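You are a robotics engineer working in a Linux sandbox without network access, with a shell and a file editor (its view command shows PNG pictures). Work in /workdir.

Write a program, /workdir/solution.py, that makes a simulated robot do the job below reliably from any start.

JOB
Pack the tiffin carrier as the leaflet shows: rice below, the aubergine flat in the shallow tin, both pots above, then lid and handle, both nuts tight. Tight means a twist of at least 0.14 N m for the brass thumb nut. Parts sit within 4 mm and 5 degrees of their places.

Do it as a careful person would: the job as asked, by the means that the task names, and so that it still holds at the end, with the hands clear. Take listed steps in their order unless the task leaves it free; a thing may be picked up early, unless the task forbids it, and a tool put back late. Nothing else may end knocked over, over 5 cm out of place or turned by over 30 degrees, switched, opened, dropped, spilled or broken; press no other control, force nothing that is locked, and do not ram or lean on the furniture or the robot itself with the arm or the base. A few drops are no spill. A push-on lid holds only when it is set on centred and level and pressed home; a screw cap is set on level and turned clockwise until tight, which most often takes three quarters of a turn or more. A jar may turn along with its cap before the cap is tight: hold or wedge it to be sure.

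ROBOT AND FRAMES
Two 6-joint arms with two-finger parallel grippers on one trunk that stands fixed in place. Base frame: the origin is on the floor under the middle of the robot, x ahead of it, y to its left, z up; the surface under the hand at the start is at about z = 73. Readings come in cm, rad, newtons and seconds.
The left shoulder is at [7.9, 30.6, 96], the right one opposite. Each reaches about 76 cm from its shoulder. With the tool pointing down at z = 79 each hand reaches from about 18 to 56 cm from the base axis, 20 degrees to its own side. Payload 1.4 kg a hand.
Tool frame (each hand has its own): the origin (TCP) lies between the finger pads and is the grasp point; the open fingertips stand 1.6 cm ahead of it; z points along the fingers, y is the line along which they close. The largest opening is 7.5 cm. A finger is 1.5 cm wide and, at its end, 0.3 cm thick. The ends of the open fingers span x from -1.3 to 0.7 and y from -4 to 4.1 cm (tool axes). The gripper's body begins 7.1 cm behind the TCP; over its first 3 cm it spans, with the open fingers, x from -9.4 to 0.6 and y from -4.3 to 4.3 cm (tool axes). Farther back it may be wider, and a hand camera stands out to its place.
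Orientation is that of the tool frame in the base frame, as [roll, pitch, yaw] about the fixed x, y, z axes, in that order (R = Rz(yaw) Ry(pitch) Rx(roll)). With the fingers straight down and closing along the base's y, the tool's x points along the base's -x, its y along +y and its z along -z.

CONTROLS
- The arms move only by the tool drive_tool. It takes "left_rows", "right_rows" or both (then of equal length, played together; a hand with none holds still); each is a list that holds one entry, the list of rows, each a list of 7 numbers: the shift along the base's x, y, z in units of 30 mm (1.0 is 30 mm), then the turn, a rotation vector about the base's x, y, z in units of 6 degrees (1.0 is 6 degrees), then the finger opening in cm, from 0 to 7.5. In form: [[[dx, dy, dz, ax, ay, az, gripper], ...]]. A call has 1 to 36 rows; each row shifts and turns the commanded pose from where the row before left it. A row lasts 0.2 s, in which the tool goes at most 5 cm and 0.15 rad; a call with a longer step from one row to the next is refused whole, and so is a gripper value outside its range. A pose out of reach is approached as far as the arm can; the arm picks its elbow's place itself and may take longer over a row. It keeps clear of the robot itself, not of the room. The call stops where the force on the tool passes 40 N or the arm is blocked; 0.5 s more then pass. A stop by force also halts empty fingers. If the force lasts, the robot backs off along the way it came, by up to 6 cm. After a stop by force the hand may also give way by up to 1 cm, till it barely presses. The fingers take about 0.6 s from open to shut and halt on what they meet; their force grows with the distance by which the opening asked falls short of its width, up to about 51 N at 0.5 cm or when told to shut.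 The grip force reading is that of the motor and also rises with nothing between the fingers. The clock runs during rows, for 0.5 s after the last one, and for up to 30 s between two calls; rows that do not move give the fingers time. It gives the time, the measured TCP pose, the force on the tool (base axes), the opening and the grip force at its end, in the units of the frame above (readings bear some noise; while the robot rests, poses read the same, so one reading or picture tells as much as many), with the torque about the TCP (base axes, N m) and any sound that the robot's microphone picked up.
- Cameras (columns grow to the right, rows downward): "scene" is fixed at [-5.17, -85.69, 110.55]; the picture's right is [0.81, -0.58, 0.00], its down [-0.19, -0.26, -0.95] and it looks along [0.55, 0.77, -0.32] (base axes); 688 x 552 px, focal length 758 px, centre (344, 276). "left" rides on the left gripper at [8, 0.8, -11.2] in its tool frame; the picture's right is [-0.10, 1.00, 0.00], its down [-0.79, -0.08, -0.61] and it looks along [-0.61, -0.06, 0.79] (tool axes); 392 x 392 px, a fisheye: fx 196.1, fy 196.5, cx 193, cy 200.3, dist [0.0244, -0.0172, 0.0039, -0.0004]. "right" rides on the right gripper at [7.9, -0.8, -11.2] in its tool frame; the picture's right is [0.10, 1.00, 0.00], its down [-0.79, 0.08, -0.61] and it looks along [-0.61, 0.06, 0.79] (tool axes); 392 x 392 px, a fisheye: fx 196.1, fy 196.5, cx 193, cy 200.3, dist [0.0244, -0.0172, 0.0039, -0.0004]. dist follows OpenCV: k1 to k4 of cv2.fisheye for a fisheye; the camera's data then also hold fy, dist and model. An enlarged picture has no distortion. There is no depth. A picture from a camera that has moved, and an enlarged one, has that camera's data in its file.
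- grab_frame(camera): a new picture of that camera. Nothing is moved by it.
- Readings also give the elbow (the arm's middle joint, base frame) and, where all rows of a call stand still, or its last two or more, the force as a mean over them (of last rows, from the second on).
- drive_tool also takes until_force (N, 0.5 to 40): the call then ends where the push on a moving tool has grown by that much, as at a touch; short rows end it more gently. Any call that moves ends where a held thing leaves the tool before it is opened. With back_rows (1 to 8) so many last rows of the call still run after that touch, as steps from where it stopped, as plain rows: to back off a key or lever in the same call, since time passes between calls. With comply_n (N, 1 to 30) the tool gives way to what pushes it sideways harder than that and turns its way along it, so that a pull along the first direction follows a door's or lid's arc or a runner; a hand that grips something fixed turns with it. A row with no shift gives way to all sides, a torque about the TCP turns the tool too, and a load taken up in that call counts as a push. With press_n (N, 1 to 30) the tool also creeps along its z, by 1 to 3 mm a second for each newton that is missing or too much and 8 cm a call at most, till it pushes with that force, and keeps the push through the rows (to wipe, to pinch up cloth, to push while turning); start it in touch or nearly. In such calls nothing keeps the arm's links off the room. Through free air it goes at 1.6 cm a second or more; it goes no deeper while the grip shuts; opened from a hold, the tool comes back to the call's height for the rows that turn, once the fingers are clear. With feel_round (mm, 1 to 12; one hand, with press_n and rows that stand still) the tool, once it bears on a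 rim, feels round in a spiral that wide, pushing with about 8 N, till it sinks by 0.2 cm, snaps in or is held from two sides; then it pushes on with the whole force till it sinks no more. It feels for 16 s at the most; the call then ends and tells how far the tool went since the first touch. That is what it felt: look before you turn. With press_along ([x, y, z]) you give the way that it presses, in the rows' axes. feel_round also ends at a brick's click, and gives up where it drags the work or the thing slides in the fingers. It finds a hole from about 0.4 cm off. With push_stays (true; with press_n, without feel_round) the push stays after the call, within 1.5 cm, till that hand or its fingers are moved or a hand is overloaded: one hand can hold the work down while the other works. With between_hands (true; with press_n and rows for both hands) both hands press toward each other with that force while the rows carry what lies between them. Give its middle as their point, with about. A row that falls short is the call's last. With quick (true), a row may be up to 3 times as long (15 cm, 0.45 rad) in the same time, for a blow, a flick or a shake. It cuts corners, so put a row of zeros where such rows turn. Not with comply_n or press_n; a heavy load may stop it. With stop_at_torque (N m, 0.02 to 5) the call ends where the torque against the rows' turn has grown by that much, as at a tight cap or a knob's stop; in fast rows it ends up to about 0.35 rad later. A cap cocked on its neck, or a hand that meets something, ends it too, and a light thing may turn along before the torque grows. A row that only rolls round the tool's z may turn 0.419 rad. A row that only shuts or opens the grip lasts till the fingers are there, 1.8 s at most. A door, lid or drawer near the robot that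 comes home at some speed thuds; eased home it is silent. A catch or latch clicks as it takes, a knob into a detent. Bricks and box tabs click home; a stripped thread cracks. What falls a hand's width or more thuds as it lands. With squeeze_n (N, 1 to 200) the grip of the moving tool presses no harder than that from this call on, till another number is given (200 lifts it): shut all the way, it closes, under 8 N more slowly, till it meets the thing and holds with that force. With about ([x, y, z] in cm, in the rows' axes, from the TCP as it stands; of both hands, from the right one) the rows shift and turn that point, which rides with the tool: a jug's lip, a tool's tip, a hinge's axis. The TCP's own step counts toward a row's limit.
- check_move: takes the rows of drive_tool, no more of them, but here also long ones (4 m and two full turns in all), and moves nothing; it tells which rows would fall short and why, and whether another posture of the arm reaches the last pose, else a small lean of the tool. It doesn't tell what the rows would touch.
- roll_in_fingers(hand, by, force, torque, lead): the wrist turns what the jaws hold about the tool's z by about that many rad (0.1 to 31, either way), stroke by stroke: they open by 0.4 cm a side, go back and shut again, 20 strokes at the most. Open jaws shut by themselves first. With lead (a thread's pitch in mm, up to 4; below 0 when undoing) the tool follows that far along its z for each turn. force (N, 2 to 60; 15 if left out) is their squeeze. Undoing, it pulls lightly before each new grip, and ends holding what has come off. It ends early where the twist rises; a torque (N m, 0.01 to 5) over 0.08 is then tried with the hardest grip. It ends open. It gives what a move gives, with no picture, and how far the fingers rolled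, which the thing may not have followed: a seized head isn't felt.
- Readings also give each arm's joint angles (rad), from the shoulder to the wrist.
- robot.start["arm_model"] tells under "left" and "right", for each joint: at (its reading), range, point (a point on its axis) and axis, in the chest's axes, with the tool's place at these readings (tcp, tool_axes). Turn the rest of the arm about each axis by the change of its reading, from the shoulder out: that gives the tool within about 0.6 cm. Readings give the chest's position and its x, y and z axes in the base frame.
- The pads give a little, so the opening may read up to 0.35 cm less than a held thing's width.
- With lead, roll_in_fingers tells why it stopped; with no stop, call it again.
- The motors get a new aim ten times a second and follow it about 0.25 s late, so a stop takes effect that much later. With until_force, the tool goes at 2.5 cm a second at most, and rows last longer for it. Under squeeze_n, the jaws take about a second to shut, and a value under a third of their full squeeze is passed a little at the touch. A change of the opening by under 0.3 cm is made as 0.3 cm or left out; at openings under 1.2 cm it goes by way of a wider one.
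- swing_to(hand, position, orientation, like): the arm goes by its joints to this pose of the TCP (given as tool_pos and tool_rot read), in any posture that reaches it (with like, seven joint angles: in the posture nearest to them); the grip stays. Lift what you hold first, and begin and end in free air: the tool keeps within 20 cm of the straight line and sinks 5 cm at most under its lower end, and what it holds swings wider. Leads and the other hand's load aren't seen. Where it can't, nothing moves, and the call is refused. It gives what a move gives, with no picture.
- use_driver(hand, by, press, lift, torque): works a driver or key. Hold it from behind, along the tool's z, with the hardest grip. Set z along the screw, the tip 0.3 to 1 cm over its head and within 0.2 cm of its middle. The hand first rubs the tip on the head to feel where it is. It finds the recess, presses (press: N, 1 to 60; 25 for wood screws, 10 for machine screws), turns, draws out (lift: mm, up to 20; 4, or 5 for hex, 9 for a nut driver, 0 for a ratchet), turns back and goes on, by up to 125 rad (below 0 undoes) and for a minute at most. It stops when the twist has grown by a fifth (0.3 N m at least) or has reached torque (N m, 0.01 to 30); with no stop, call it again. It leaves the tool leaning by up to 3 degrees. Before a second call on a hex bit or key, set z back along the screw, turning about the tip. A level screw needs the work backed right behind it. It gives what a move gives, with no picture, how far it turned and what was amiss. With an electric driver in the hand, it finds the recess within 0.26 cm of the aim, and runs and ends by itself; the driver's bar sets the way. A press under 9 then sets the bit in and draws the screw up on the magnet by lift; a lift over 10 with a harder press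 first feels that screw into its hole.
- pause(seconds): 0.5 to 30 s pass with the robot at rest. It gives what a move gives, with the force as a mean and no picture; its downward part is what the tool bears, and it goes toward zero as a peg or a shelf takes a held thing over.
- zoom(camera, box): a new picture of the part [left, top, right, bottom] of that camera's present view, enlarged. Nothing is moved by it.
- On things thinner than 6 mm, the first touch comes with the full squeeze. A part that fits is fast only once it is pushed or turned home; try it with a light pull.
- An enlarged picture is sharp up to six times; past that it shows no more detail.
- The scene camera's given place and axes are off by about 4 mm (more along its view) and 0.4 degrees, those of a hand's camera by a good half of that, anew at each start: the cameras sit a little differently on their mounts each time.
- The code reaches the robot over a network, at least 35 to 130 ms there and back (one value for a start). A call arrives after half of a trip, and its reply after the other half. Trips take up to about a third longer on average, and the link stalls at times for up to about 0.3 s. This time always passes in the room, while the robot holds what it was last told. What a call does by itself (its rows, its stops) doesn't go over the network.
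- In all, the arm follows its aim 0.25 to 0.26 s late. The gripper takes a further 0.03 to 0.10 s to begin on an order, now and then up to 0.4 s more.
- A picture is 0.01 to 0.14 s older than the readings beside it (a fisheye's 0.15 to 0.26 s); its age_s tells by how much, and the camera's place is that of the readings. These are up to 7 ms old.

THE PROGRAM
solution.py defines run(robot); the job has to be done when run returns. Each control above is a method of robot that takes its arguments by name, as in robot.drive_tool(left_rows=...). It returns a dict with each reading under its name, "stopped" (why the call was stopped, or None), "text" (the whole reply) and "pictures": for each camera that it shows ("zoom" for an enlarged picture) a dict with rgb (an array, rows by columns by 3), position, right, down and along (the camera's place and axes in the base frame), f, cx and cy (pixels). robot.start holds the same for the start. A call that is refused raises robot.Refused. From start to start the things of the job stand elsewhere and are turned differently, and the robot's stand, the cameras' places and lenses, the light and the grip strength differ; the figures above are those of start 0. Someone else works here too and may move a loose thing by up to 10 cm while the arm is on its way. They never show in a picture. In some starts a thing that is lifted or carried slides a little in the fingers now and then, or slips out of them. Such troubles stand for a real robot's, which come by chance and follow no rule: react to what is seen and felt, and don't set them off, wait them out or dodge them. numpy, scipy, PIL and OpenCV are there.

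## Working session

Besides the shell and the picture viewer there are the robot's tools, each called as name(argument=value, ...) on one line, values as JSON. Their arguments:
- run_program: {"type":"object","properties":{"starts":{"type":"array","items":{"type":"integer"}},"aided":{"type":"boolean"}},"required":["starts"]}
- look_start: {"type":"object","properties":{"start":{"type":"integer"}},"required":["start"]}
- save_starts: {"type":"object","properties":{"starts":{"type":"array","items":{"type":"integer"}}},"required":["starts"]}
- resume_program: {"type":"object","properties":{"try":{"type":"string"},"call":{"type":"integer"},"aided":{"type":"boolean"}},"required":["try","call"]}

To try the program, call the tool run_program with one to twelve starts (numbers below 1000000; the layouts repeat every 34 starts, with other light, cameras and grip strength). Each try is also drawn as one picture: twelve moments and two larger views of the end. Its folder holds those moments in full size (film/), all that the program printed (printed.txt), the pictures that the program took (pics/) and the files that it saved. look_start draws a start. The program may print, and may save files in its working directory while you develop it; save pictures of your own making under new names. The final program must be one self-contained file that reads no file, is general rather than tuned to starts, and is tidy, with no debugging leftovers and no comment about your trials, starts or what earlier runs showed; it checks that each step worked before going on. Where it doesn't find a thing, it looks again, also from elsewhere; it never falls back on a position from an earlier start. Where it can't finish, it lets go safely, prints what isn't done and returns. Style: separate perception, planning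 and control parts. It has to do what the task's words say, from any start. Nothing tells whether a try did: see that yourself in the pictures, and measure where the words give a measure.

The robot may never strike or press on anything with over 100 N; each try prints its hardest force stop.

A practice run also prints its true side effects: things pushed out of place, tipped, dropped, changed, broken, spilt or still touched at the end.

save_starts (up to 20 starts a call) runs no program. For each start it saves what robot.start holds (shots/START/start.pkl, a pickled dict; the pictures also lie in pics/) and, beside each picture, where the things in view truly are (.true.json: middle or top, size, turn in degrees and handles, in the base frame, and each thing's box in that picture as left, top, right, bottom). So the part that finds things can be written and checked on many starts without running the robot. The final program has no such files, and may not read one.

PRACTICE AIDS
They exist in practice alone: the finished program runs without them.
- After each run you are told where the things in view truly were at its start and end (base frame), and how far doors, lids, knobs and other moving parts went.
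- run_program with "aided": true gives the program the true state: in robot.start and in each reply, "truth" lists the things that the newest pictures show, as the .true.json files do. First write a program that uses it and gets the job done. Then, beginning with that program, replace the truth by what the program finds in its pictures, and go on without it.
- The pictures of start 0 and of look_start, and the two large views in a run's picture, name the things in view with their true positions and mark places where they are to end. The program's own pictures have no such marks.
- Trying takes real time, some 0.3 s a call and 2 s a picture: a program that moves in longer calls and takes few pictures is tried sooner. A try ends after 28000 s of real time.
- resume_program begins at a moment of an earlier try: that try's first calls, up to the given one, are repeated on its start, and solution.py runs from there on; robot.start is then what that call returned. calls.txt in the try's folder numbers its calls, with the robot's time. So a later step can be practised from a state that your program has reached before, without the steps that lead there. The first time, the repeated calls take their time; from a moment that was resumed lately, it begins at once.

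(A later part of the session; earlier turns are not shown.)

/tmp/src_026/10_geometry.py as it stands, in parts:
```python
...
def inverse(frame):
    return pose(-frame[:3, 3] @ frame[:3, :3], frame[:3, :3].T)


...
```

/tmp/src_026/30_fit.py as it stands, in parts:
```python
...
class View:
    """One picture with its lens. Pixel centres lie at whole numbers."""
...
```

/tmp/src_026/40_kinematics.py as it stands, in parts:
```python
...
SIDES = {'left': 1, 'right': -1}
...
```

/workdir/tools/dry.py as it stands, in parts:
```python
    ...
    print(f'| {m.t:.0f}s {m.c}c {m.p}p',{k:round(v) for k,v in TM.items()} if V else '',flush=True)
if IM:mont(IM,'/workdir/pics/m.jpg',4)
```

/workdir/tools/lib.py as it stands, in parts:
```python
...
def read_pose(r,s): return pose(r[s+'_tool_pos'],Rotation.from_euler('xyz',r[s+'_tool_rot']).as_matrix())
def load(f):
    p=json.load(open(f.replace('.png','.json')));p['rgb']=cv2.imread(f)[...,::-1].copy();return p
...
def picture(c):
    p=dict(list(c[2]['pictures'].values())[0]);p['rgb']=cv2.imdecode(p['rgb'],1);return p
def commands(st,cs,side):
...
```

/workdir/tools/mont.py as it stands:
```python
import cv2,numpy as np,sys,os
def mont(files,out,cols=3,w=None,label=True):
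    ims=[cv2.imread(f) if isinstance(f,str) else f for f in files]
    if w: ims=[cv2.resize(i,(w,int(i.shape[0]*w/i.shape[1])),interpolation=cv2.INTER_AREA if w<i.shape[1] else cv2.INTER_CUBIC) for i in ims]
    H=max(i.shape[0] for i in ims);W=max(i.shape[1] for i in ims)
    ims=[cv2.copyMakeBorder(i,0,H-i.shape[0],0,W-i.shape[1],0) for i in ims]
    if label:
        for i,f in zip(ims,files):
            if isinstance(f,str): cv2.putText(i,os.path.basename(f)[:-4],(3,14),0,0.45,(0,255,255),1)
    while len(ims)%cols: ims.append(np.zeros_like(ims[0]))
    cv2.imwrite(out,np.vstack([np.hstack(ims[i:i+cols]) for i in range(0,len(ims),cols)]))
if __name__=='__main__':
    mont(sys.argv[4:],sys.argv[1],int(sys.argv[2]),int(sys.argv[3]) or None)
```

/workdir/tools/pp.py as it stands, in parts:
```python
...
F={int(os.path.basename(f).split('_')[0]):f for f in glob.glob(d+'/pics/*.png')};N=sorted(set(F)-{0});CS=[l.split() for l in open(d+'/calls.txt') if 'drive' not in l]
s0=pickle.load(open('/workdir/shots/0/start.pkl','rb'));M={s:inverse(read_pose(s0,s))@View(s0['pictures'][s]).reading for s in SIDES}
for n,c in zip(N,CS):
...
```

run_program(starts=[3075,3087,3030,3033,3036,3039,3042,3045,3048,3051,3054,3057])

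```text
start 3075: the program ran to its end; ended at 1172 s after 881 calls; force stops 0; side effects: none; picture: runs/026_start3075/film.png
truly, at the start (base frame, cm): tiffin frame middle [52.5, 16.1, 82.8], turned -90.0 degrees; rice tin middle [55.4, 35.7, 76.6], turned -90.0 degrees; shallow tin middle [34.0, 34.3, 75.7], turned 156.0 degrees; deep tin middle [56.7, -6.6, 76.6], turned 80.0 degrees; golden aubergine round middle [38.9, 54.8, 74.9], turned 58.0 degrees; golden aubergine round middle [47.2, 49.1, 75.6], turned 108.0 degrees; golden aubergine round middle [55.2, 49.8, 75.4], turned 23.0 degrees; dal pot middle [57.7, -29.9, 74.7], turned 15.0 degrees; chutney pot middle [41.9, -20.0, 75.9], turned -132.0 degrees; tiffin lid middle [37.7, -2.3, 75.5], turned -90.0 degrees; handle bar middle [37.9, 15.4, 76.7], turned 93.0 degrees; brass thumb nut middle [34.7, -25.1, 74.0], turned 76.0 degrees; brass thumb nut middle [32.7, -18.7, 75.0], turned 86.0 degrees; green styling board middle [44.8, 15.2, 73.6], turned -90.0 degrees; long platter middle [41.4, 49.4, 74.5], turned -90.0 degrees
truly, at the end (base frame, cm): tiffin frame middle [32.6, -4.0, 82.8], turned -63.0 degrees; rice tin middle [32.5, -4.0, 77.1], turned 117.0 degrees; shallow tin middle [32.6, -3.9, 81.0], turned 116.0 degrees; deep tin middle [32.6, -4.0, 84.9], turned 117.0 degrees; tiffin lid middle [32.6, -4.1, 88.0], turned -97.0 degrees; handle bar middle [32.7, -4.1, 91.9], turned 116.0 degrees; brass thumb nut middle [29.3, 2.6, 90.7], turned -165.0 degrees; brass thumb nut middle [35.9, -10.6, 90.7], turned -125.0 degrees; green styling board middle [44.8, 15.2, 73.6], turned -90.0 degrees; long platter middle [41.4, 49.4, 74.5], turned -90.0 degrees
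Trying again: the lid has moved
The carrier is packed, and both nuts are tight.

start 3087: the program ran to its end; ended at 1305 s after 957 calls; force stops 0; side effects: none; picture: runs/026_start3087/film.png
truly, at the start (base frame, cm): tiffin frame middle [51.3, 8.0, 82.8], turned -90.0 degrees; rice tin middle [56.8, 28.5, 76.6], turned -90.0 degrees; shallow tin middle [39.8, 26.5, 75.7], turned -90.0 degrees; deep tin middle [56.8, -12.0, 76.6], turned -90.0 degrees; golden aubergine round middle [42.2, 45.5, 75.6], turned -30.0 degrees; golden aubergine round middle [29.2, 18.3, 75.0], turned -178.0 degrees; golden aubergine round middle [56.7, 42.1, 75.4], turned -49.0 degrees; dal pot middle [56.2, -35.2, 74.7], turned -14.0 degrees; chutney pot middle [46.1, -30.0, 75.9], turned 86.0 degrees; tiffin lid middle [39.3, -9.5, 75.5], turned -90.0 degrees; handle bar middle [35.8, 8.0, 76.7], turned -90.0 degrees; brass thumb nut middle [39.9, -27.7, 75.0], turned 48.0 degrees; brass thumb nut middle [29.7, -13.5, 75.0], turned 148.0 degrees; long platter middle [42.8, 42.2, 74.5], turned -90.0 degrees; green styling board middle [46.3, 8.0, 73.6], turned -90.0 degrees
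truly, at the end (base frame, cm): tiffin frame middle [34.4, 6.1, 82.8], turned -151.0 degrees; rice tin middle [34.3, 6.2, 77.1], turned -151.0 degrees; shallow tin middle [34.5, 6.0, 81.0], turned 29.0 degrees; deep tin middle [34.3, 6.1, 84.9], turned -151.0 degrees; tiffin lid middle [34.2, 6.1, 88.0], turned -63.0 degrees; handle bar middle [34.2, 6.0, 91.9], turned -151.0 degrees; brass thumb nut middle [40.9, 9.6, 90.7], turned 53.0 degrees; brass thumb nut middle [27.9, 2.5, 90.7], turned 91.0 degrees; long platter middle [42.8, 42.2, 74.5], turned -90.0 degrees; green styling board middle [46.3, 8.0, 73.6], turned -90.0 degrees
Trying again: stopped in row 10 (right hand): the held thing left the tool; the commanded pose is now the measured one
Trying again: the handle is not to be seen above the frame
The carrier is packed, and both nuts are tight.

start 3030: the program ran to its end; ended at 1141 s after 875 calls; force stops 0; side effects: none; picture: runs/026_start3030/film.png
truly, at the start (base frame, cm): tiffin frame middle [51.2, 2.2, 82.8], turned -91.0 degrees; rice tin middle [56.9, 22.6, 76.6], turned -91.0 degrees; shallow tin middle [39.9, 20.8, 75.7], turned -91.0 degrees; deep tin middle [56.5, -17.9, 76.6], turned -91.0 degrees; golden aubergine round middle [28.7, 28.6, 75.0], turned -101.0 degrees; golden aubergine round middle [43.0, 36.4, 75.6], turned 9.0 degrees; golden aubergine round middle [51.1, 36.4, 75.6], turned 109.0 degrees; dal pot middle [63.3, -36.6, 75.9], turned 163.0 degrees; chutney pot middle [40.7, -28.4, 75.9], turned -39.0 degrees; tiffin lid middle [39.0, -15.2, 75.5], turned -91.0 degrees; handle bar middle [35.7, 2.3, 76.7], turned -91.0 degrees; brass thumb nut middle [29.6, -17.5, 75.0], turned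 -155.0 degrees; brass thumb nut middle [30.3, -34.5, 75.0], turned -6.0 degrees; green styling board middle [46.2, 2.2, 73.6], turned -91.0 degrees; long platter middle [43.0, 36.5, 74.5], turned -91.0 degrees
truly, at the end (base frame, cm): tiffin frame middle [34.6, 3.1, 82.8], turned -122.0 degrees; rice tin middle [34.6, 3.1, 77.1], turned -122.0 degrees; shallow tin middle [34.6, 3.2, 81.0], turned -122.0 degrees; deep tin middle [34.7, 3.1, 84.9], turned -122.0 degrees; tiffin lid middle [34.8, 3.2, 88.0], turned -63.0 degrees; handle bar middle [34.5, 3.2, 91.9], turned -122.0 degrees; brass thumb nut middle [30.7, -3.2, 90.7], turned 149.0 degrees; brass thumb nut middle [38.5, 9.4, 90.7], turned 127.0 degrees; long platter middle [43.0, 36.5, 74.5], turned -91.0 degrees; green styling board middle [46.2, 2.2, 73.6], turned -91.0 degrees
The carrier is packed, and both nuts are tight.

start 3033: the program ran to its end; ended at 1146 s after 880 calls; force stops 0; side effects: none; picture: runs/026_start3033/film.png
truly, at the start (base frame, cm): tiffin frame middle [55.5, 7.4, 82.8], turned 80.0 degrees; rice tin middle [56.0, 27.8, 76.6], turned -90.0 degrees; shallow tin middle [39.0, 25.9, 75.7], turned -90.0 degrees; deep tin middle [55.7, -12.7, 76.6], turned -90.0 degrees; golden aubergine round middle [37.1, 41.3, 75.6], turned 0.0 degrees; golden aubergine round middle [27.9, 33.3, 75.0], turned -84.0 degrees; golden aubergine round middle [50.2, 41.6, 75.6], turned 110.0 degrees; dal pot middle [61.7, -27.6, 75.9], turned -40.0 degrees; chutney pot middle [43.1, -29.8, 75.9], turned -36.0 degrees; tiffin lid middle [34.2, -14.3, 75.5], turned -89.0 degrees; handle bar middle [34.1, 5.4, 76.7], turned -27.0 degrees; brass thumb nut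 middle [31.4, -29.2, 75.0], turned -125.0 degrees; brass thumb nut middle [44.1, -21.6, 75.0], turned -82.0 degrees; green styling board middle [45.3, 7.4, 73.6], turned -90.0 degrees; long platter middle [42.1, 41.6, 74.5], turned -90.0 degrees
truly, at the end (base frame, cm): tiffin frame middle [33.6, -6.6, 82.8], turned -29.0 degrees; rice tin middle [33.6, -6.6, 77.1], turned 151.0 degrees; shallow tin middle [33.7, -6.7, 81.0], turned -29.0 degrees; deep tin middle [33.6, -6.7, 84.9], turned 152.0 degrees; golden aubergine round middle [32.3, -9.6, 80.7], turned -74.0 degrees; golden aubergine round middle [36.9, -6.5, 80.7], turned 68.0 degrees; golden aubergine round middle [32.0, -3.9, 80.7], turned 36.0 degrees; dal pot middle [36.4, -8.0, 84.6], turned -69.0 degrees; chutney pot middle [31.2, -5.1, 84.6], turned -138.0 degrees; tiffin lid middle [33.6, -6.6, 88.0], turned -42.0 degrees; handle bar middle [33.6, -6.7, 91.9], turned -28.0 degrees; brass thumb nut middle [40.1, -10.1, 90.7], turned -15.0 degrees; brass thumb nut middle [27.1, -3.1, 90.7], turned -54.0 degrees; long platter middle [42.1, 41.6, 74.5], turned -90.0 degrees; green styling board middle [45.3, 7.4, 73.6], turned -90.0 degrees
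The carrier is packed, and both nuts are tight.

start 3036: the program ran to its end; ended at 1213 s after 879 calls; force stops 0; side effects: none; picture: runs/026_start3036/film.png
truly, at the start (base frame, cm): tiffin frame middle [51.3, 3.0, 82.8], turned -90.0 degrees; rice tin middle [56.8, 23.5, 76.6], turned -90.0 degrees; shallow tin middle [39.8, 21.5, 75.7], turned -90.0 degrees; deep tin middle [56.8, -17.0, 76.6], turned -90.0 degrees; golden aubergine round middle [32.5, 34.3, 75.6], turned 5.0 degrees; golden aubergine round middle [41.9, 42.2, 75.1], turned 103.0 degrees; golden aubergine round middle [56.8, 36.9, 75.4], turned 153.0 degrees; dal pot middle [61.1, -37.0, 75.6], turned 176.0 degrees; chutney pot middle [53.0, -34.5, 75.9], turned 67.0 degrees; tiffin lid middle [34.1, -15.9, 75.5], turned 4.0 degrees; handle bar middle [35.8, 3.0, 76.7], turned -90.0 degrees; brass thumb nut middle [47.4, -14.8, 75.0], turned -69.0 degrees; brass thumb nut middle [33.3, -34.9, 75.0], turned -152.0 degrees; long platter middle [42.8, 37.2, 74.5], turned -90.0 degrees; green styling board middle [46.3, 3.0, 73.6], turned -90.0 degrees; red towel middle [62.1, 52.8, 75.5], its own corners [[71.4, 45.6, 73.1], [60.7, 54.8, 73.1], [57.1, 46.2, 73.1], [70.1, 57.3, 73.1]], 21% lying open
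truly, at the end (base frame, cm): tiffin frame middle [34.6, 1.0, 82.8], turned -121.0 degrees; rice tin middle [34.6, 1.1, 77.1], turned -121.0 degrees; shallow tin middle [34.6, 0.9, 81.0], turned -121.0 degrees; deep tin middle [34.7, 1.0, 84.9], turned -121.0 degrees; tiffin lid middle [34.6, 1.1, 88.0], turned 93.0 degrees; handle bar middle [34.6, 1.0, 91.9], turned -120.0 degrees; brass thumb nut middle [30.7, -5.3, 90.7], turned -39.0 degrees; brass thumb nut middle [38.4, 7.3, 90.7], turned -163.0 degrees; long platter middle [42.8, 37.2, 74.5], turned -90.0 degrees; green styling board middle [46.3, 3.0, 73.6], turned -90.0 degrees
The carrier is packed, and both nuts are tight.

start 3039: the program ran to its end; ended at 1103 s after 836 calls; force stops 0; side effects: none; picture: runs/026_start3039/film.png
truly, at the start (base frame, cm): tiffin frame middle [45.8, -5.7, 82.8], turned 179.0 degrees; rice tin middle [51.6, 16.7, 76.6], turned -90.0 degrees; shallow tin middle [34.6, 14.5, 75.7], turned -90.0 degrees; deep tin middle [52.0, -23.8, 76.6], turned -90.0 degrees; golden aubergine round middle [23.4, 31.5, 75.3], turned -27.0 degrees; golden aubergine round middle [37.5, 30.2, 75.6], turned 10.0 degrees; golden aubergine round middle [45.6, 30.3, 75.6], turned 110.0 degrees; dal pot middle [57.6, -44.0, 75.5], turned -131.0 degrees; chutney pot middle [35.0, -40.2, 75.9], turned 28.0 degrees; tiffin lid middle [27.7, -17.3, 75.5], turned 163.0 degrees; handle bar middle [24.7, 13.9, 76.7], turned 97.0 degrees; brass thumb nut middle [40.0, -21.9, 75.0], turned 22.0 degrees; brass thumb nut middle [26.5, -33.4, 75.0], turned 35.0 degrees; green styling board middle [41.3, -3.9, 73.6], turned -90.0 degrees; long platter middle [37.5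, 30.2, 74.5], turned -90.0 degrees
truly, at the end (base frame, cm): tiffin frame middle [31.6, -3.2, 82.8], turned 148.0 degrees; rice tin middle [31.6, -3.2, 77.1], turned -31.0 degrees; shallow tin middle [31.6, -3.1, 81.0], turned -32.0 degrees; deep tin middle [31.7, -3.2, 84.9], turned -32.0 degrees; tiffin lid middle [31.8, -3.2, 88.0], turned -19.0 degrees; handle bar middle [31.7, -3.2, 91.9], turned 149.0 degrees; brass thumb nut middle [25.3, 0.7, 90.7], turned 70.0 degrees; brass thumb nut middle [37.9, -7.1, 90.7], turned -17.0 degrees; long platter middle [37.5, 30.2, 74.5], turned -90.0 degrees; green styling board middle [41.3, -3.9, 73.6], turned -90.0 degrees; red towel middle [57.1, 47.8, 75.5], its own corners [[66.4, 40.6, 73.1], [55.7, 49.8, 73.1], [52.1, 41.2, 73.1], [65.2, 52.2, 73.1]], 21% lying open
Trying again: stopped in row 8 (right hand): the held thing left the tool; the commanded pose is now the measured one
Trying again: stopped in row 7 (right hand): the held thing left the tool; the commanded pose is now the measured one
The carrier is packed, and both nuts are tight.

start 3042: the program ran to its end; ended at 1146 s after 857 calls; force stops 0; side effects: none; picture: runs/026_start3042/film.png
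truly, at the start (base frame, cm): tiffin frame middle [52.4, -2.4, 82.8], turned 94.0 degrees; rice tin middle [51.8, 18.5, 76.6], turned -90.0 degrees; shallow tin middle [34.8, 16.5, 75.7], turned -90.0 degrees; deep tin middle [51.8, -22.0, 76.6], turned -90.0 degrees; golden aubergine round middle [28.7, 38.1, 74.8], turned -126.0 degrees; golden aubergine round middle [29.1, 29.5, 75.6], turned 59.0 degrees; golden aubergine round middle [51.7, 30.6, 75.4], turned 92.0 degrees; dal pot middle [55.7, -35.8, 75.9], turned 103.0 degrees; chutney pot middle [43.7, -39.8, 75.9], turned 157.0 degrees; tiffin lid middle [34.3, -19.5, 75.5], turned -90.0 degrees; handle bar middle [26.1, -2.9, 76.7], turned 86.0 degrees; brass thumb nut middle [25.5, -34.3, 75.0], turned -95.0 degrees; brass thumb nut middle [35.9, -38.4, 75.0], turned 106.0 degrees; long platter middle [37.8, 32.2, 74.5], turned -90.0 degrees; green styling board middle [41.3, -2.0, 73.6], turned -90.0 degrees; red towel middle [57.1, 47.8, 75.5], its own corners [[66.4, 40.6, 73.1], [55.7, 49.8, 73.1], [52.1, 41.2, 73.1], [65.2, 52.2, 73.1]], 21% lying open
truly, at the end (base frame, cm): tiffin frame middle [31.8, -4.1, 82.8], turned 150.0 degrees; rice tin middle [31.8, -4.0, 77.1], turned -30.0 degrees; shallow tin middle [31.8, -4.2, 81.0], turned -30.0 degrees; deep tin middle [31.8, -4.0, 84.9], turned -30.0 degrees; golden aubergine round middle [34.8, -4.1, 80.7], turned -23.0 degrees; golden aubergine round middle [30.4, -7.1, 80.8], turned -135.0 degrees; golden aubergine round middle [30.3, -1.7, 80.7], turned 48.0 degrees; dal pot middle [34.3, -5.5, 84.6], turned -2.0 degrees; chutney pot middle [29.4, -2.2, 84.6], turned -141.0 degrees; tiffin lid middle [31.8, -3.9, 88.0], turned -14.0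 degrees; handle bar middle [31.6, -4.1, 91.9], turned 150.0 degrees; brass thumb nut middle [38.2, -7.8, 90.7], turned -108.0 degrees; brass thumb nut middle [25.3, -0.4, 90.7], turned -115.0 degrees; long platter middle [37.8, 32.2, 74.5], turned -90.0 degrees; green styling board middle [41.3, -2.0, 73.6], turned -90.0 degrees
The carrier is packed, and both nuts are tight.

start 3045: the program ran to its end; ended at 1168 s after 881 calls; force stops 0; side effects: none; picture: runs/026_start3045/film.png
truly, at the start (base frame, cm): tiffin frame middle [46.4, -6.9, 82.8], turned -90.0 degrees; rice tin middle [51.7, 13.7, 76.6], turned -90.0 degrees; shallow tin middle [34.7, 11.6, 75.7], turned -90.0 degrees; deep tin middle [52.0, -26.8, 76.6], turned -90.0 degrees; golden aubergine round middle [25.3, 25.5, 75.5], turned 94.0 degrees; golden aubergine round middle [37.9, 32.8, 74.9], turned -23.0 degrees; golden aubergine round middle [45.7, 27.3, 75.6], turned 110.0 degrees; dal pot middle [60.3, -40.9, 75.9], turned -104.0 degrees; chutney pot middle [38.1, -46.9, 75.6], turned -179.0 degrees; tiffin lid middle [34.5, -24.5, 75.5], turned -90.0 degrees; handle bar middle [25.1, 0.5, 76.7], turned -92.0 degrees; brass thumb nut middle [26.1, -33.8, 75.0], turned -120.0 degrees; brass thumb nut middle [30.4, -42.7, 75.0], turned 2.0 degrees; long platter middle [37.6, 27.3, 74.5], turned -90.0 degrees; green styling board middle [41.4, -6.9, 73.6], turned -90.0 degrees; red towel middle [57.1, 42.8, 75.5], its own corners [[66.4, 35.6, 73.1], [55.7, 44.8, 73.1], [52.1, 36.2, 73.1], [65.2, 47.2, 73.1]], 21% lying open
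truly, at the end (base frame, cm): tiffin frame middle [29.4, -3.8, 82.8], turned -30.0 degrees; rice tin middle [29.3, -3.7, 77.1], turned 150.0 degrees; shallow tin middle [29.5, -3.8, 81.0], turned -30.0 degrees; deep tin middle [29.4, -3.8, 84.9], turned -31.0 degrees; golden aubergine round middle [32.6, -3.9, 80.7], turned -2.0 degrees; golden aubergine round middle [27.9, -6.7, 80.7], turned 129.0 degrees; golden aubergine round middle [27.9, -1.0, 80.7], turned 51.0 degrees; dal pot middle [32.1, -4.9, 84.6], turned -119.0 degrees; chutney pot middle [26.9, -2.1, 84.6], turned 97.0 degrees; tiffin lid middle [29.5, -3.8, 88.0], turned -121.0 degrees; handle bar middle [29.5, -3.8, 91.9], turned -30.0 degrees; brass thumb nut middle [35.8, -7.5, 90.7], turned 78.0 degrees; brass thumb nut middle [23.0, -0.1, 90.7], turned 155.0 degrees; long platter middle [37.6, 27.3, 74.5], turned -90.0 degrees; green styling board middle [41.4, -6.9, 73.6], turned -90.0 degrees
Trying again: the nut has moved
The carrier is packed, and both nuts are tight.

start 3048: the program ran to its end; ended at 1383 s after 1023 calls; force stops 0; side effects: none; picture: runs/026_start3048/film.png
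truly, at the start (base frame, cm): tiffin frame middle [47.4, -6.3, 82.8], turned -80.0 degrees; rice tin middle [46.8, 13.5, 76.6], turned -90.0 degrees; shallow tin middle [29.8, 11.5, 75.7], turned -90.0 degrees; deep tin middle [46.8, -27.0, 76.6], turned -90.0 degrees; golden aubergine round middle [19.1, 8.0, 75.0], turned -112.0 degrees; golden aubergine round middle [18.7, 17.7, 75.0], turned -64.0 degrees; golden aubergine round middle [40.9, 27.2, 75.6], turned 110.0 degrees; dal pot middle [50.9, -40.4, 75.9], turned 175.0 degrees; chutney pot middle [39.0, -44.2, 75.9], turned -76.0 degrees; tiffin lid middle [31.4, -26.4, 75.5], turned -105.0 degrees; handle bar middle [24.5, -5.6, 76.7], turned 19.0 degrees; brass thumb nut middle [31.0, -41.0, 75.0], turned -65.0 degrees; brass thumb nut middle [19.8, -36.3, 75.0], turned 119.0 degrees; green styling board middle [36.3, -7.0, 73.6], turned -90.0 degrees; long platter middle [32.8, 27.2, 74.5], turned -90.0 degrees; tiffin leaflet middle [67.5, -12.4, 86.3], turned -89.0 degrees
truly, at the end (base frame, cm): tiffin frame middle [31.9, -6.2, 82.8], turned -29.0 degrees; rice tin middle [31.8, -6.2, 77.1], turned 151.0 degrees; shallow tin middle [31.9, -6.1, 81.0], turned -29.0 degrees; deep tin middle [32.0, -6.1, 84.9], turned -29.0 degrees; tiffin lid middle [32.1, -6.1, 88.0], turned -149.0 degrees; handle bar middle [32.0, -6.1, 91.9], turned -29.0 degrees; brass thumb nut middle [38.3, -9.8, 90.7], turned 72.0 degrees; brass thumb nut middle [25.4, -2.6, 90.7], turned -74.0 degrees; long platter middle [32.8, 27.2, 74.5], turned -90.0 degrees; green styling board middle [36.3, -7.0, 73.6], turned -90.0 degrees; red towel middle [52.1, 42.8, 75.5], its own corners [[61.4, 35.6, 73.1], [50.7, 44.8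, 73.1], [47.1, 36.2, 73.1], [60.2, 47.2, 73.1]], 21% lying open
Trying again: the handle hangs askew in the fingers
The carrier is packed, and both nuts are tight.

start 3051: the program ran to its end; ended at 1152 s after 851 calls; force stops 0; side effects: none; picture: runs/026_start3051/film.png
truly, at the start (base frame, cm): tiffin frame middle [46.3, -7.0, 82.8], turned -90.0 degrees; rice tin middle [51.8, 13.5, 76.6], turned -90.0 degrees; shallow tin middle [34.8, 11.5, 75.7], turned -90.0 degrees; deep tin middle [51.8, -27.0, 76.6], turned -90.0 degrees; golden aubergine round middle [26.2, 30.3, 75.6], turned -138.0 degrees; golden aubergine round middle [36.3, 34.2, 74.5], turned -157.0 degrees; golden aubergine round middle [51.6, 26.5, 75.4], turned 4.0 degrees; dal pot middle [57.3, -41.3, 75.9], turned -40.0 degrees; chutney pot middle [28.8, -44.1, 75.9], turned 107.0 degrees; tiffin lid middle [34.3, -24.5, 75.5], turned -90.0 degrees; handle bar middle [30.8, -7.0, 76.7], turned -90.0 degrees; brass thumb nut middle [43.7, -43.9, 75.0], turned -11.0 degrees; brass thumb nut middle [24.6, -27.9, 75.0], turned -151.0 degrees; long platter middle [37.8, 27.2, 74.5], turned -90.0 degrees; green styling board middle [41.3, -7.0, 73.6], turned -90.0 degrees; red towel middle [57.1, 42.8, 75.5], its own corners [[66.4, 35.6, 73.1], [55.7, 44.8, 73.1], [52.1, 36.2, 73.1], [65.2, 47.2, 73.1]], 21% lying open
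truly, at the end (base frame, cm): tiffin frame middle [31.9, -6.5, 82.8], turned -29.0 degrees; rice tin middle [31.9, -6.5, 77.1], turned 151.0 degrees; shallow tin middle [32.0, -6.5, 81.0], turned -29.0 degrees; deep tin middle [32.0, -6.4, 84.9], turned -29.0 degrees; golden aubergine round middle [30.6, -9.1, 80.7], turned -165.0 degrees; golden aubergine round middle [35.2, -6.5, 80.7], turned -44.0 degrees; golden aubergine round middle [30.2, -3.7, 80.7], turned -55.0 degrees; dal pot middle [34.7, -7.9, 84.6], turned -55.0 degrees; chutney pot middle [29.4, -5.0, 84.6], turned -161.0 degrees; tiffin lid middle [32.0, -6.5, 88.0], turned -119.0 degrees; handle bar middle [32.0, -6.5, 91.9], turned -30.0 degrees; brass thumb nut middle [25.4, -2.9, 90.7], turned 65.0 degrees; brass thumb nut middle [38.4, -10.1, 90.7], turned -29.0 degrees; long platter middle [37.8, 27.2, 74.5], turned -90.0 degrees; green styling board middle [41.3, -7.0, 73.6], turned -90.0 degrees; red towel middle [57.1, 42.8, 75.5], its own corners [[66.4, 35.6, 73.1], [55.7, 44.8, 73.1], [52.1, 36.2, 73.1], [65.2, 47.2, 73.1]], 21% lying open
The carrier is packed, and both nuts are tight.

start 3054: the program ran to its end; ended at 1231 s after 925 calls; force stops 0; side effects: none; picture: runs/026_start3054/film.png
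truly, at the start (base frame, cm): tiffin frame middle [40.9, 8.7, 82.8], turned -89.0 degrees; rice tin middle [46.1, 29.3, 76.6], turned -89.0 degrees; shallow tin middle [29.2, 27.1, 75.7], turned -89.0 degrees; deep tin middle [46.6, -11.2, 76.6], turned -89.0 degrees; golden aubergine round middle [20.7, 45.6, 75.6], turned 47.0 degrees; golden aubergine round middle [32.0, 42.8, 75.6], turned 11.0 degrees; golden aubergine round middle [45.2, 41.8, 75.4], turned -82.0 degrees; dal pot middle [52.4, -31.8, 75.4], turned 153.0 degrees; chutney pot middle [34.3, -27.4, 75.9], turned 129.0 degrees; tiffin lid middle [30.3, -9.4, 75.5], turned -164.0 degrees; handle bar middle [19.4, 13.5, 76.7], turned 98.0 degrees; brass thumb nut middle [19.2, -12.6, 75.0], turned -167.0 degrees; brass thumb nut middle [24.4, -27.0, 75.0], turned 94.0 degrees; green styling board middle [35.9, 8.7, 73.6], turned -89.0 degrees; long platter middle [32.0, 42.8, 74.5], turned -89.0 degrees; tiffin leaflet middle [71.3, 4.1, 86.3], turned -96.0 degrees
truly, at the end (base frame, cm): tiffin frame middle [34.1, 6.5, 82.8], turned -122.0 degrees; rice tin middle [34.1, 6.6, 77.1], turned -122.0 degrees; shallow tin middle [34.1, 6.6, 81.0], turned 58.0 degrees; deep tin middle [34.2, 6.5, 84.9], turned -122.0 degrees; tiffin lid middle [34.2, 6.4, 88.0], turned -152.0 degrees; handle bar middle [34.1, 6.7, 91.9], turned 58.0 degrees; brass thumb nut middle [38.0, 12.8, 90.7], turned -106.0 degrees; brass thumb nut middle [30.2, 0.2, 90.7], turned -116.0 degrees; long platter middle [32.0, 42.8, 74.5], turned -89.0 degrees; green styling board middle [35.9, 8.7, 73.6], turned -89.0 degrees
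The carrier is packed, and both nuts are tight.

start 3057: the program ran to its end; ended at 1120 s after 851 calls; force stops 0; side effects: none; picture: runs/026_start3057/film.png
truly, at the start (base frame, cm): tiffin frame middle [51.3, 12.8, 82.8], turned -90.0 degrees; rice tin middle [56.9, 33.2, 76.6], turned -90.0 degrees; shallow tin middle [39.9, 31.4, 75.7], turned -90.0 degrees; deep tin middle [56.6, -7.3, 76.6], turned -90.0 degrees; golden aubergine round middle [33.8, 49.8, 75.6], turned -13.0 degrees; golden aubergine round middle [28.8, 21.9, 75.0], turned -71.0 degrees; golden aubergine round middle [51.1, 47.0, 75.6], turned 110.0 degrees; dal pot middle [60.3, -23.7, 75.9], turned 153.0 degrees; chutney pot middle [42.3, -25.5, 75.9], turned 108.0 degrees; tiffin lid middle [39.1, -4.6, 75.5], turned -90.0 degrees; handle bar middle [35.8, 12.9, 76.7], turned -90.0 degrees; brass thumb nut middle [39.5, -15.6, 75.0], turned -90.0 degrees; brass thumb nut middle [30.9, -19.7, 75.0], turned 40.0 degrees; green styling board middle [46.3, 12.8, 73.6], turned -90.0 degrees; long platter middle [43.1, 47.0, 74.5], turned -90.0 degrees
truly, at the end (base frame, cm): tiffin frame middle [34.1, -3.7, 82.8], turned 148.0 degrees; rice tin middle [34.1, -3.7, 77.1], turned 149.0 degrees; shallow tin middle [34.2, -3.7, 81.0], turned -31.0 degrees; deep tin middle [34.2, -3.6, 84.9], turned -32.0 degrees; tiffin lid middle [34.2, -3.5, 88.0], turned -77.0 degrees; handle bar middle [34.3, -3.7, 91.9], turned -32.0 degrees; brass thumb nut middle [40.4, -7.6, 90.7], turned -76.0 degrees; brass thumb nut middle [27.8, 0.2, 90.7], turned 147.0 degrees; green styling board middle [46.3, 12.8, 73.6], turned -90.0 degrees; long platter middle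 [43.1, 47.0, 74.5], turned -90.0 degrees
The carrier is packed, and both nuts are tight.
```

```bash
cd /workdir; grep -c "is packed" /tmp/dryall; cd tools; cat > _a.py <<'E'
from lib import *
END={3075:(32.6,-4),3087:(34.4,6.1),3030:(34.6,3.1),3036:(34.6,1),3039:(31.6,-3.2),3048:(31.9,-6.2),3054:(34.1,6.5),3057:(34.1,-3.7)}
s0=pickle.load(open('/workdir/shots/0/start.pkl','rb'));M={s:inverse(read_pose(s0,s))@View(s0['pictures'][s]).reading for s in SIDES}
rows=[]
for st,xy in END.items():
    F={int(os.path.basename(f).split('_')[0]):f for f in glob.glob(f'/workdir/runs/026_start{st}/pics/*.png')};visits=[];last=None;away=True
    for n in sorted(set(F)-{0}):
        sd=F[n].split('_')[-1][:-4]
        if sd not in M: continue
        p=json.load(open(F[n].replace('.png','.json')));p['rgb']=np.zeros((4,4,3),'u1');T=View(p).reading@inverse(M[sd])
        near=np.linalg.norm(T[:2,3]-xy)<8.5
        if near and 'zoom' in F.get(n+1,'') and 'zoom' in F.get(n+2,''):
            if away: visits.append(n)
            visits[-1]=n;away=False
        elif T[2,3]<86 and not near: away=True
    print(st,visits)
    ims=[]
    for k in (4,7):
        for d in (0,1):
            im=cv2.imread(F[visits[k]+d]);im=im[90:280,100:290] if d==0 else im
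            im=cv2.resize((255*(im/255)**.8).astype('u1'),(200,200),interpolation=cv2.INTER_AREA);cv2.putText(im,f'{st} {visits[k]+d}',(3,14),0,.5,(0,0,255),1);ims.append(im)
    rows.append(np.hstack(ims))
cv2.imwrite('/workdir/pics/m.jpg',np.vstack([np.hstack(rows[i:i+2]) for i in range(0,8,2)]))
E
timeout 200 python3 _a.py
```

```text
34
3075 [179, 237, 283, 331, 373, 423, 477, 522, 562, 619, 774, 934]
3087 [166, 217, 267, 313, 346, 451, 519, 566, 598, 662, 850, 1012]
3030 [163, 211, 253, 301, 348, 402, 449, 494, 538, 585, 733, 928]
3036 [161, 211, 254, 307, 354, 409, 460, 509, 552, 607, 769, 932]
3039 [40, 138, 197, 241, 281, 322, 376, 416, 475, 515, 565, 718, 888]
3048 [238, 285, 330, 407, 446, 496, 540, 585, 631, 707, 760, 916, 1078]
3054 [144, 196, 245, 296, 346, 405, 455, 507, 558, 611, 786, 978]
3057 [167, 220, 264, 312, 361, 413, 454, 496, 538, 592, 751, 902]
```

View /workdir/pics/m.jpg

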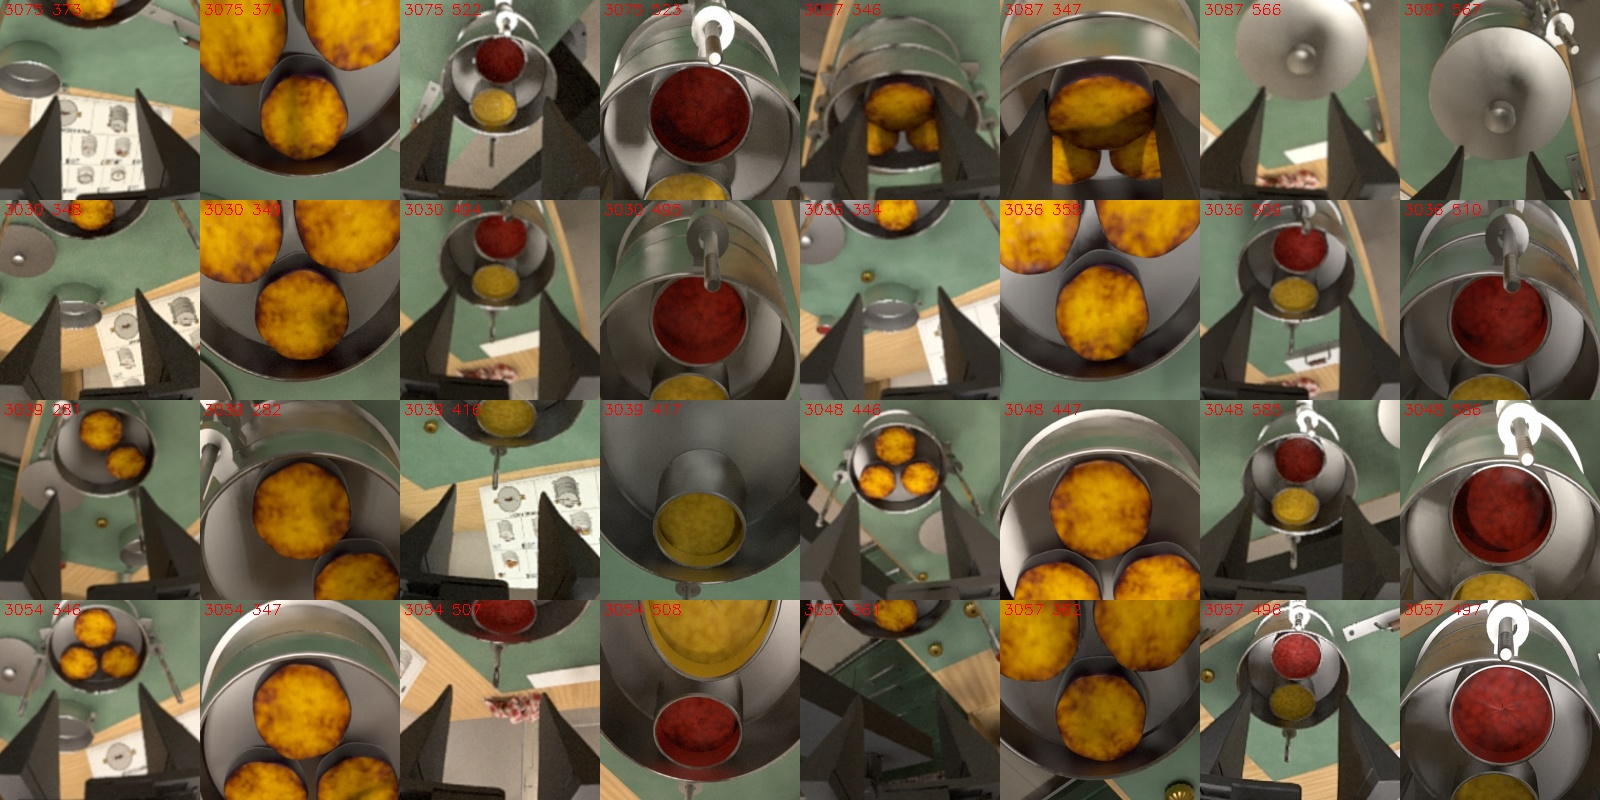

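View /workdir/runs/026_start3039/film.png

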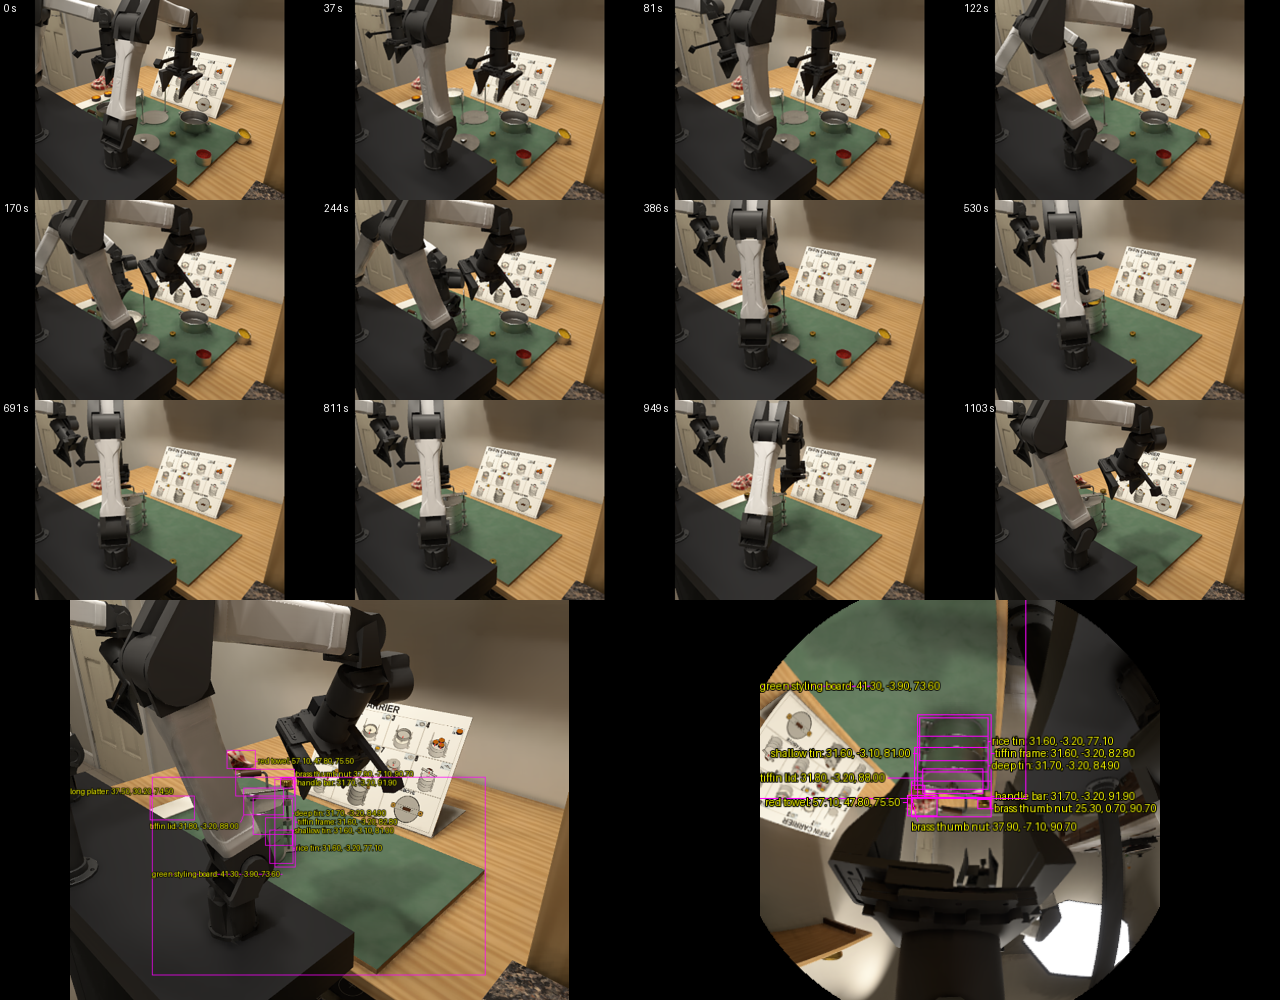

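```bash
cd /workdir/tools; cat > _a.py <<'E'
from lib import *
ims=[]
for st,lo,hi in ((3087,349,525),(3039,322,482)):
    F={int(os.path.basename(f).split('_')[0]):f for f in glob.glob(f'/workdir/runs/026_start{st}/pics/*.png')}
    N=[n for n in sorted(F) if lo<=n<=hi and 'zoom' in F[n] and 'zoom' not in F.get(n-1,'zoom')]
    for n in N:
        im=cv2.resize((255*(cv2.imread(F[n])/255)**.8).astype('u1'),(133,133),interpolation=cv2.INTER_AREA);cv2.putText(im,f'{st%100} {n}',(3,14),0,.5,(0,0,255),1);ims.append(im)
    ims+=[0*ims[0]]*(-len(ims)%12)
cv2.imwrite('/workdir/pics/m.jpg',np.vstack([np.hstack(ims[i:i+12]) for i in range(0,len(ims),12)]))
E
timeout 100 python3 _a.py; cmp ../solution.py /tmp/final_026.py && cmp ../solution.py ../runs/026_start3057/solution.py && echo same; head -30 ../solution.py; grep -n "open(\|pickle\|truth\|import\|start [0-9]\|trial\|debug" ../solution.py | cut -c1-120
```

```text
same
"""Packs the tiffin carrier as its leaflet shows.

Lengths are in cm, angles in rad, poses are 4 x 4 matrices in the base frame.
The file has five parts: geometry, the shapes of the things, perception,
planning and control; the steps of the job follow at the end.
"""
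import contextlib
import itertools
from collections import namedtuple
from functools import cache

import cv2
import numpy as np
from scipy.spatial import ConvexHull
from scipy.spatial.transform import Rotation

cv2.setNumThreads(1)

# =============================================================================
# Geometry
# =============================================================================

DEG = np.pi / 180
EX, EY, EZ = np.eye(3)


def unit(v):
    v = np.asarray(v, float)
    return v / (np.linalg.norm(v, axis=-1, keepdims=True) + 1e-12)

7:import contextlib
8:import itertools
9:from collections import namedtuple
10:from functools import cache
12:import cv2
13:import numpy as np
14:from scipy.spatial import ConvexHull
15:from scipy.spatial.transform import Rotation
```

View /workdir/pics/m.jpg

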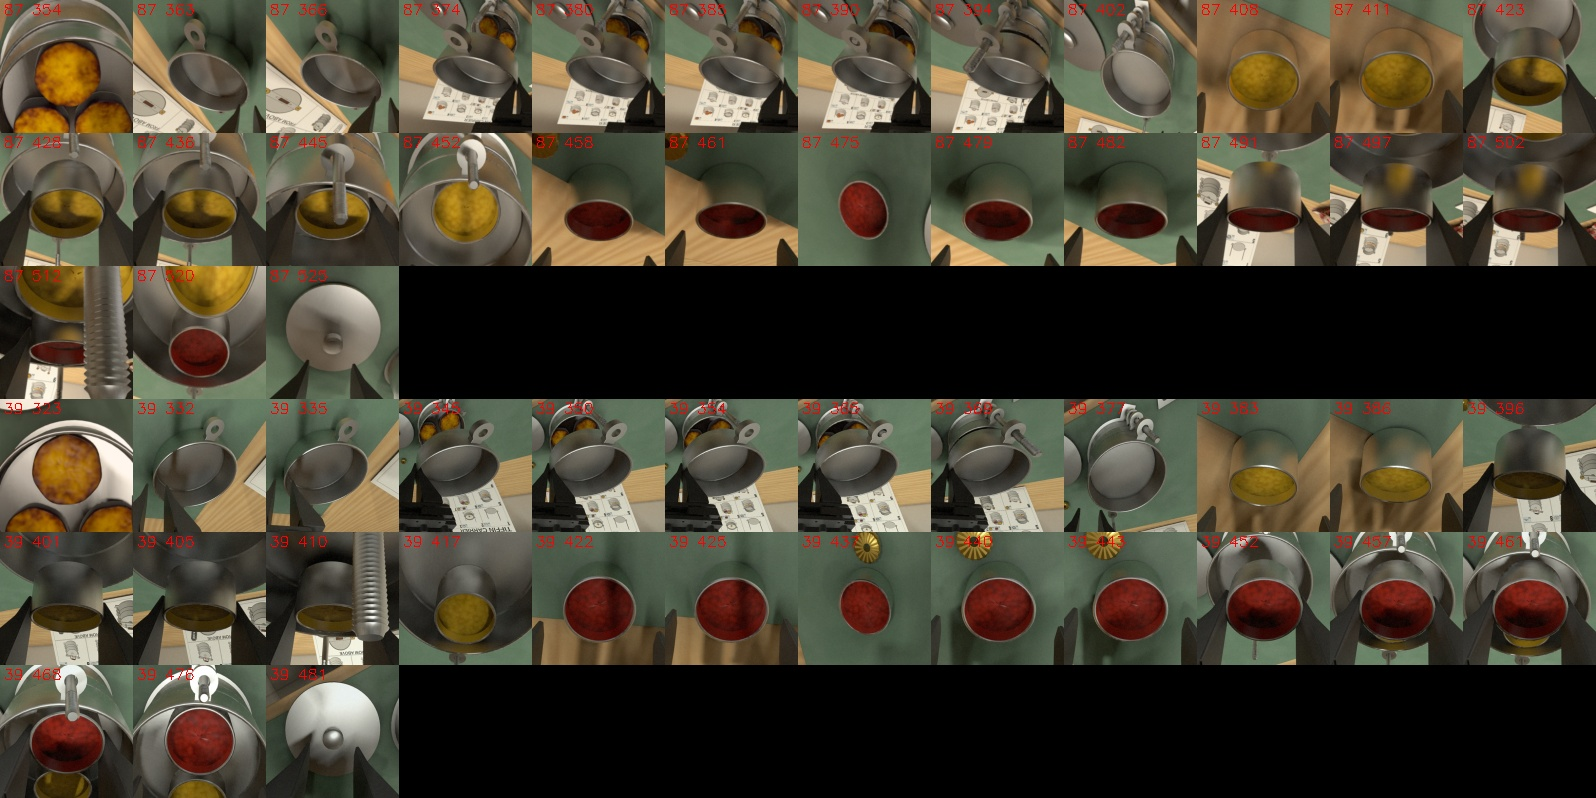

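```bash
cd /workdir; for f in runs/0*/log.txt; do awk -v f=$f '/PICK/{p=$7" "$8} /STOPPED.*left the tool/{print f,p}' $f; done | cut -c6-60; cd tools; cat > _a.py <<'E'
from lib import *
ims=[]
for st,R in ((3039,[(25,100),(481,600),(718,775)]),(3087,[(567,665)]),(3048,[(632,762)])):
    F={int(os.path.basename(f).split('_')[0]):f for f in glob.glob(f'/workdir/runs/026_start{st}/pics/*.png')}
    N=[n for n in sorted(F) if any(lo<=n<=hi for lo,hi in R) and 'zoom' in F[n] and 'zoom' not in F.get(n-1,'zoom')]
    for n in N:
        im=cv2.resize((255*(cv2.imread(F[n])/255)**.8).astype('u1'),(133,133),interpolation=cv2.INTER_AREA);cv2.putText(im,f'{st%100} {n}',(3,14),0,.5,(0,0,255),1);ims.append(im)
    ims+=[0*ims[0]]*(-len(ims)%12)
cv2.imwrite('/workdir/pics/m.jpg',np.vstack([np.hstack(ims[i:i+12]) for i in range(0,len(ims),12)]))
E
timeout 100 python3 _a.py
```

```text
015_start35/log.txt handle left
015_start62/log.txt handle left
017_start37/log.txt chutney pot
017_start44/log.txt handle left
017_start47/log.txt shallow tin
017_start47/log.txt nut right
017_start47/log.txt nut right
017_start58/log.txt nut right
017_start62/log.txt handle left
018_start77/log.txt chutney pot
022_start1043/log.txt nut right
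```

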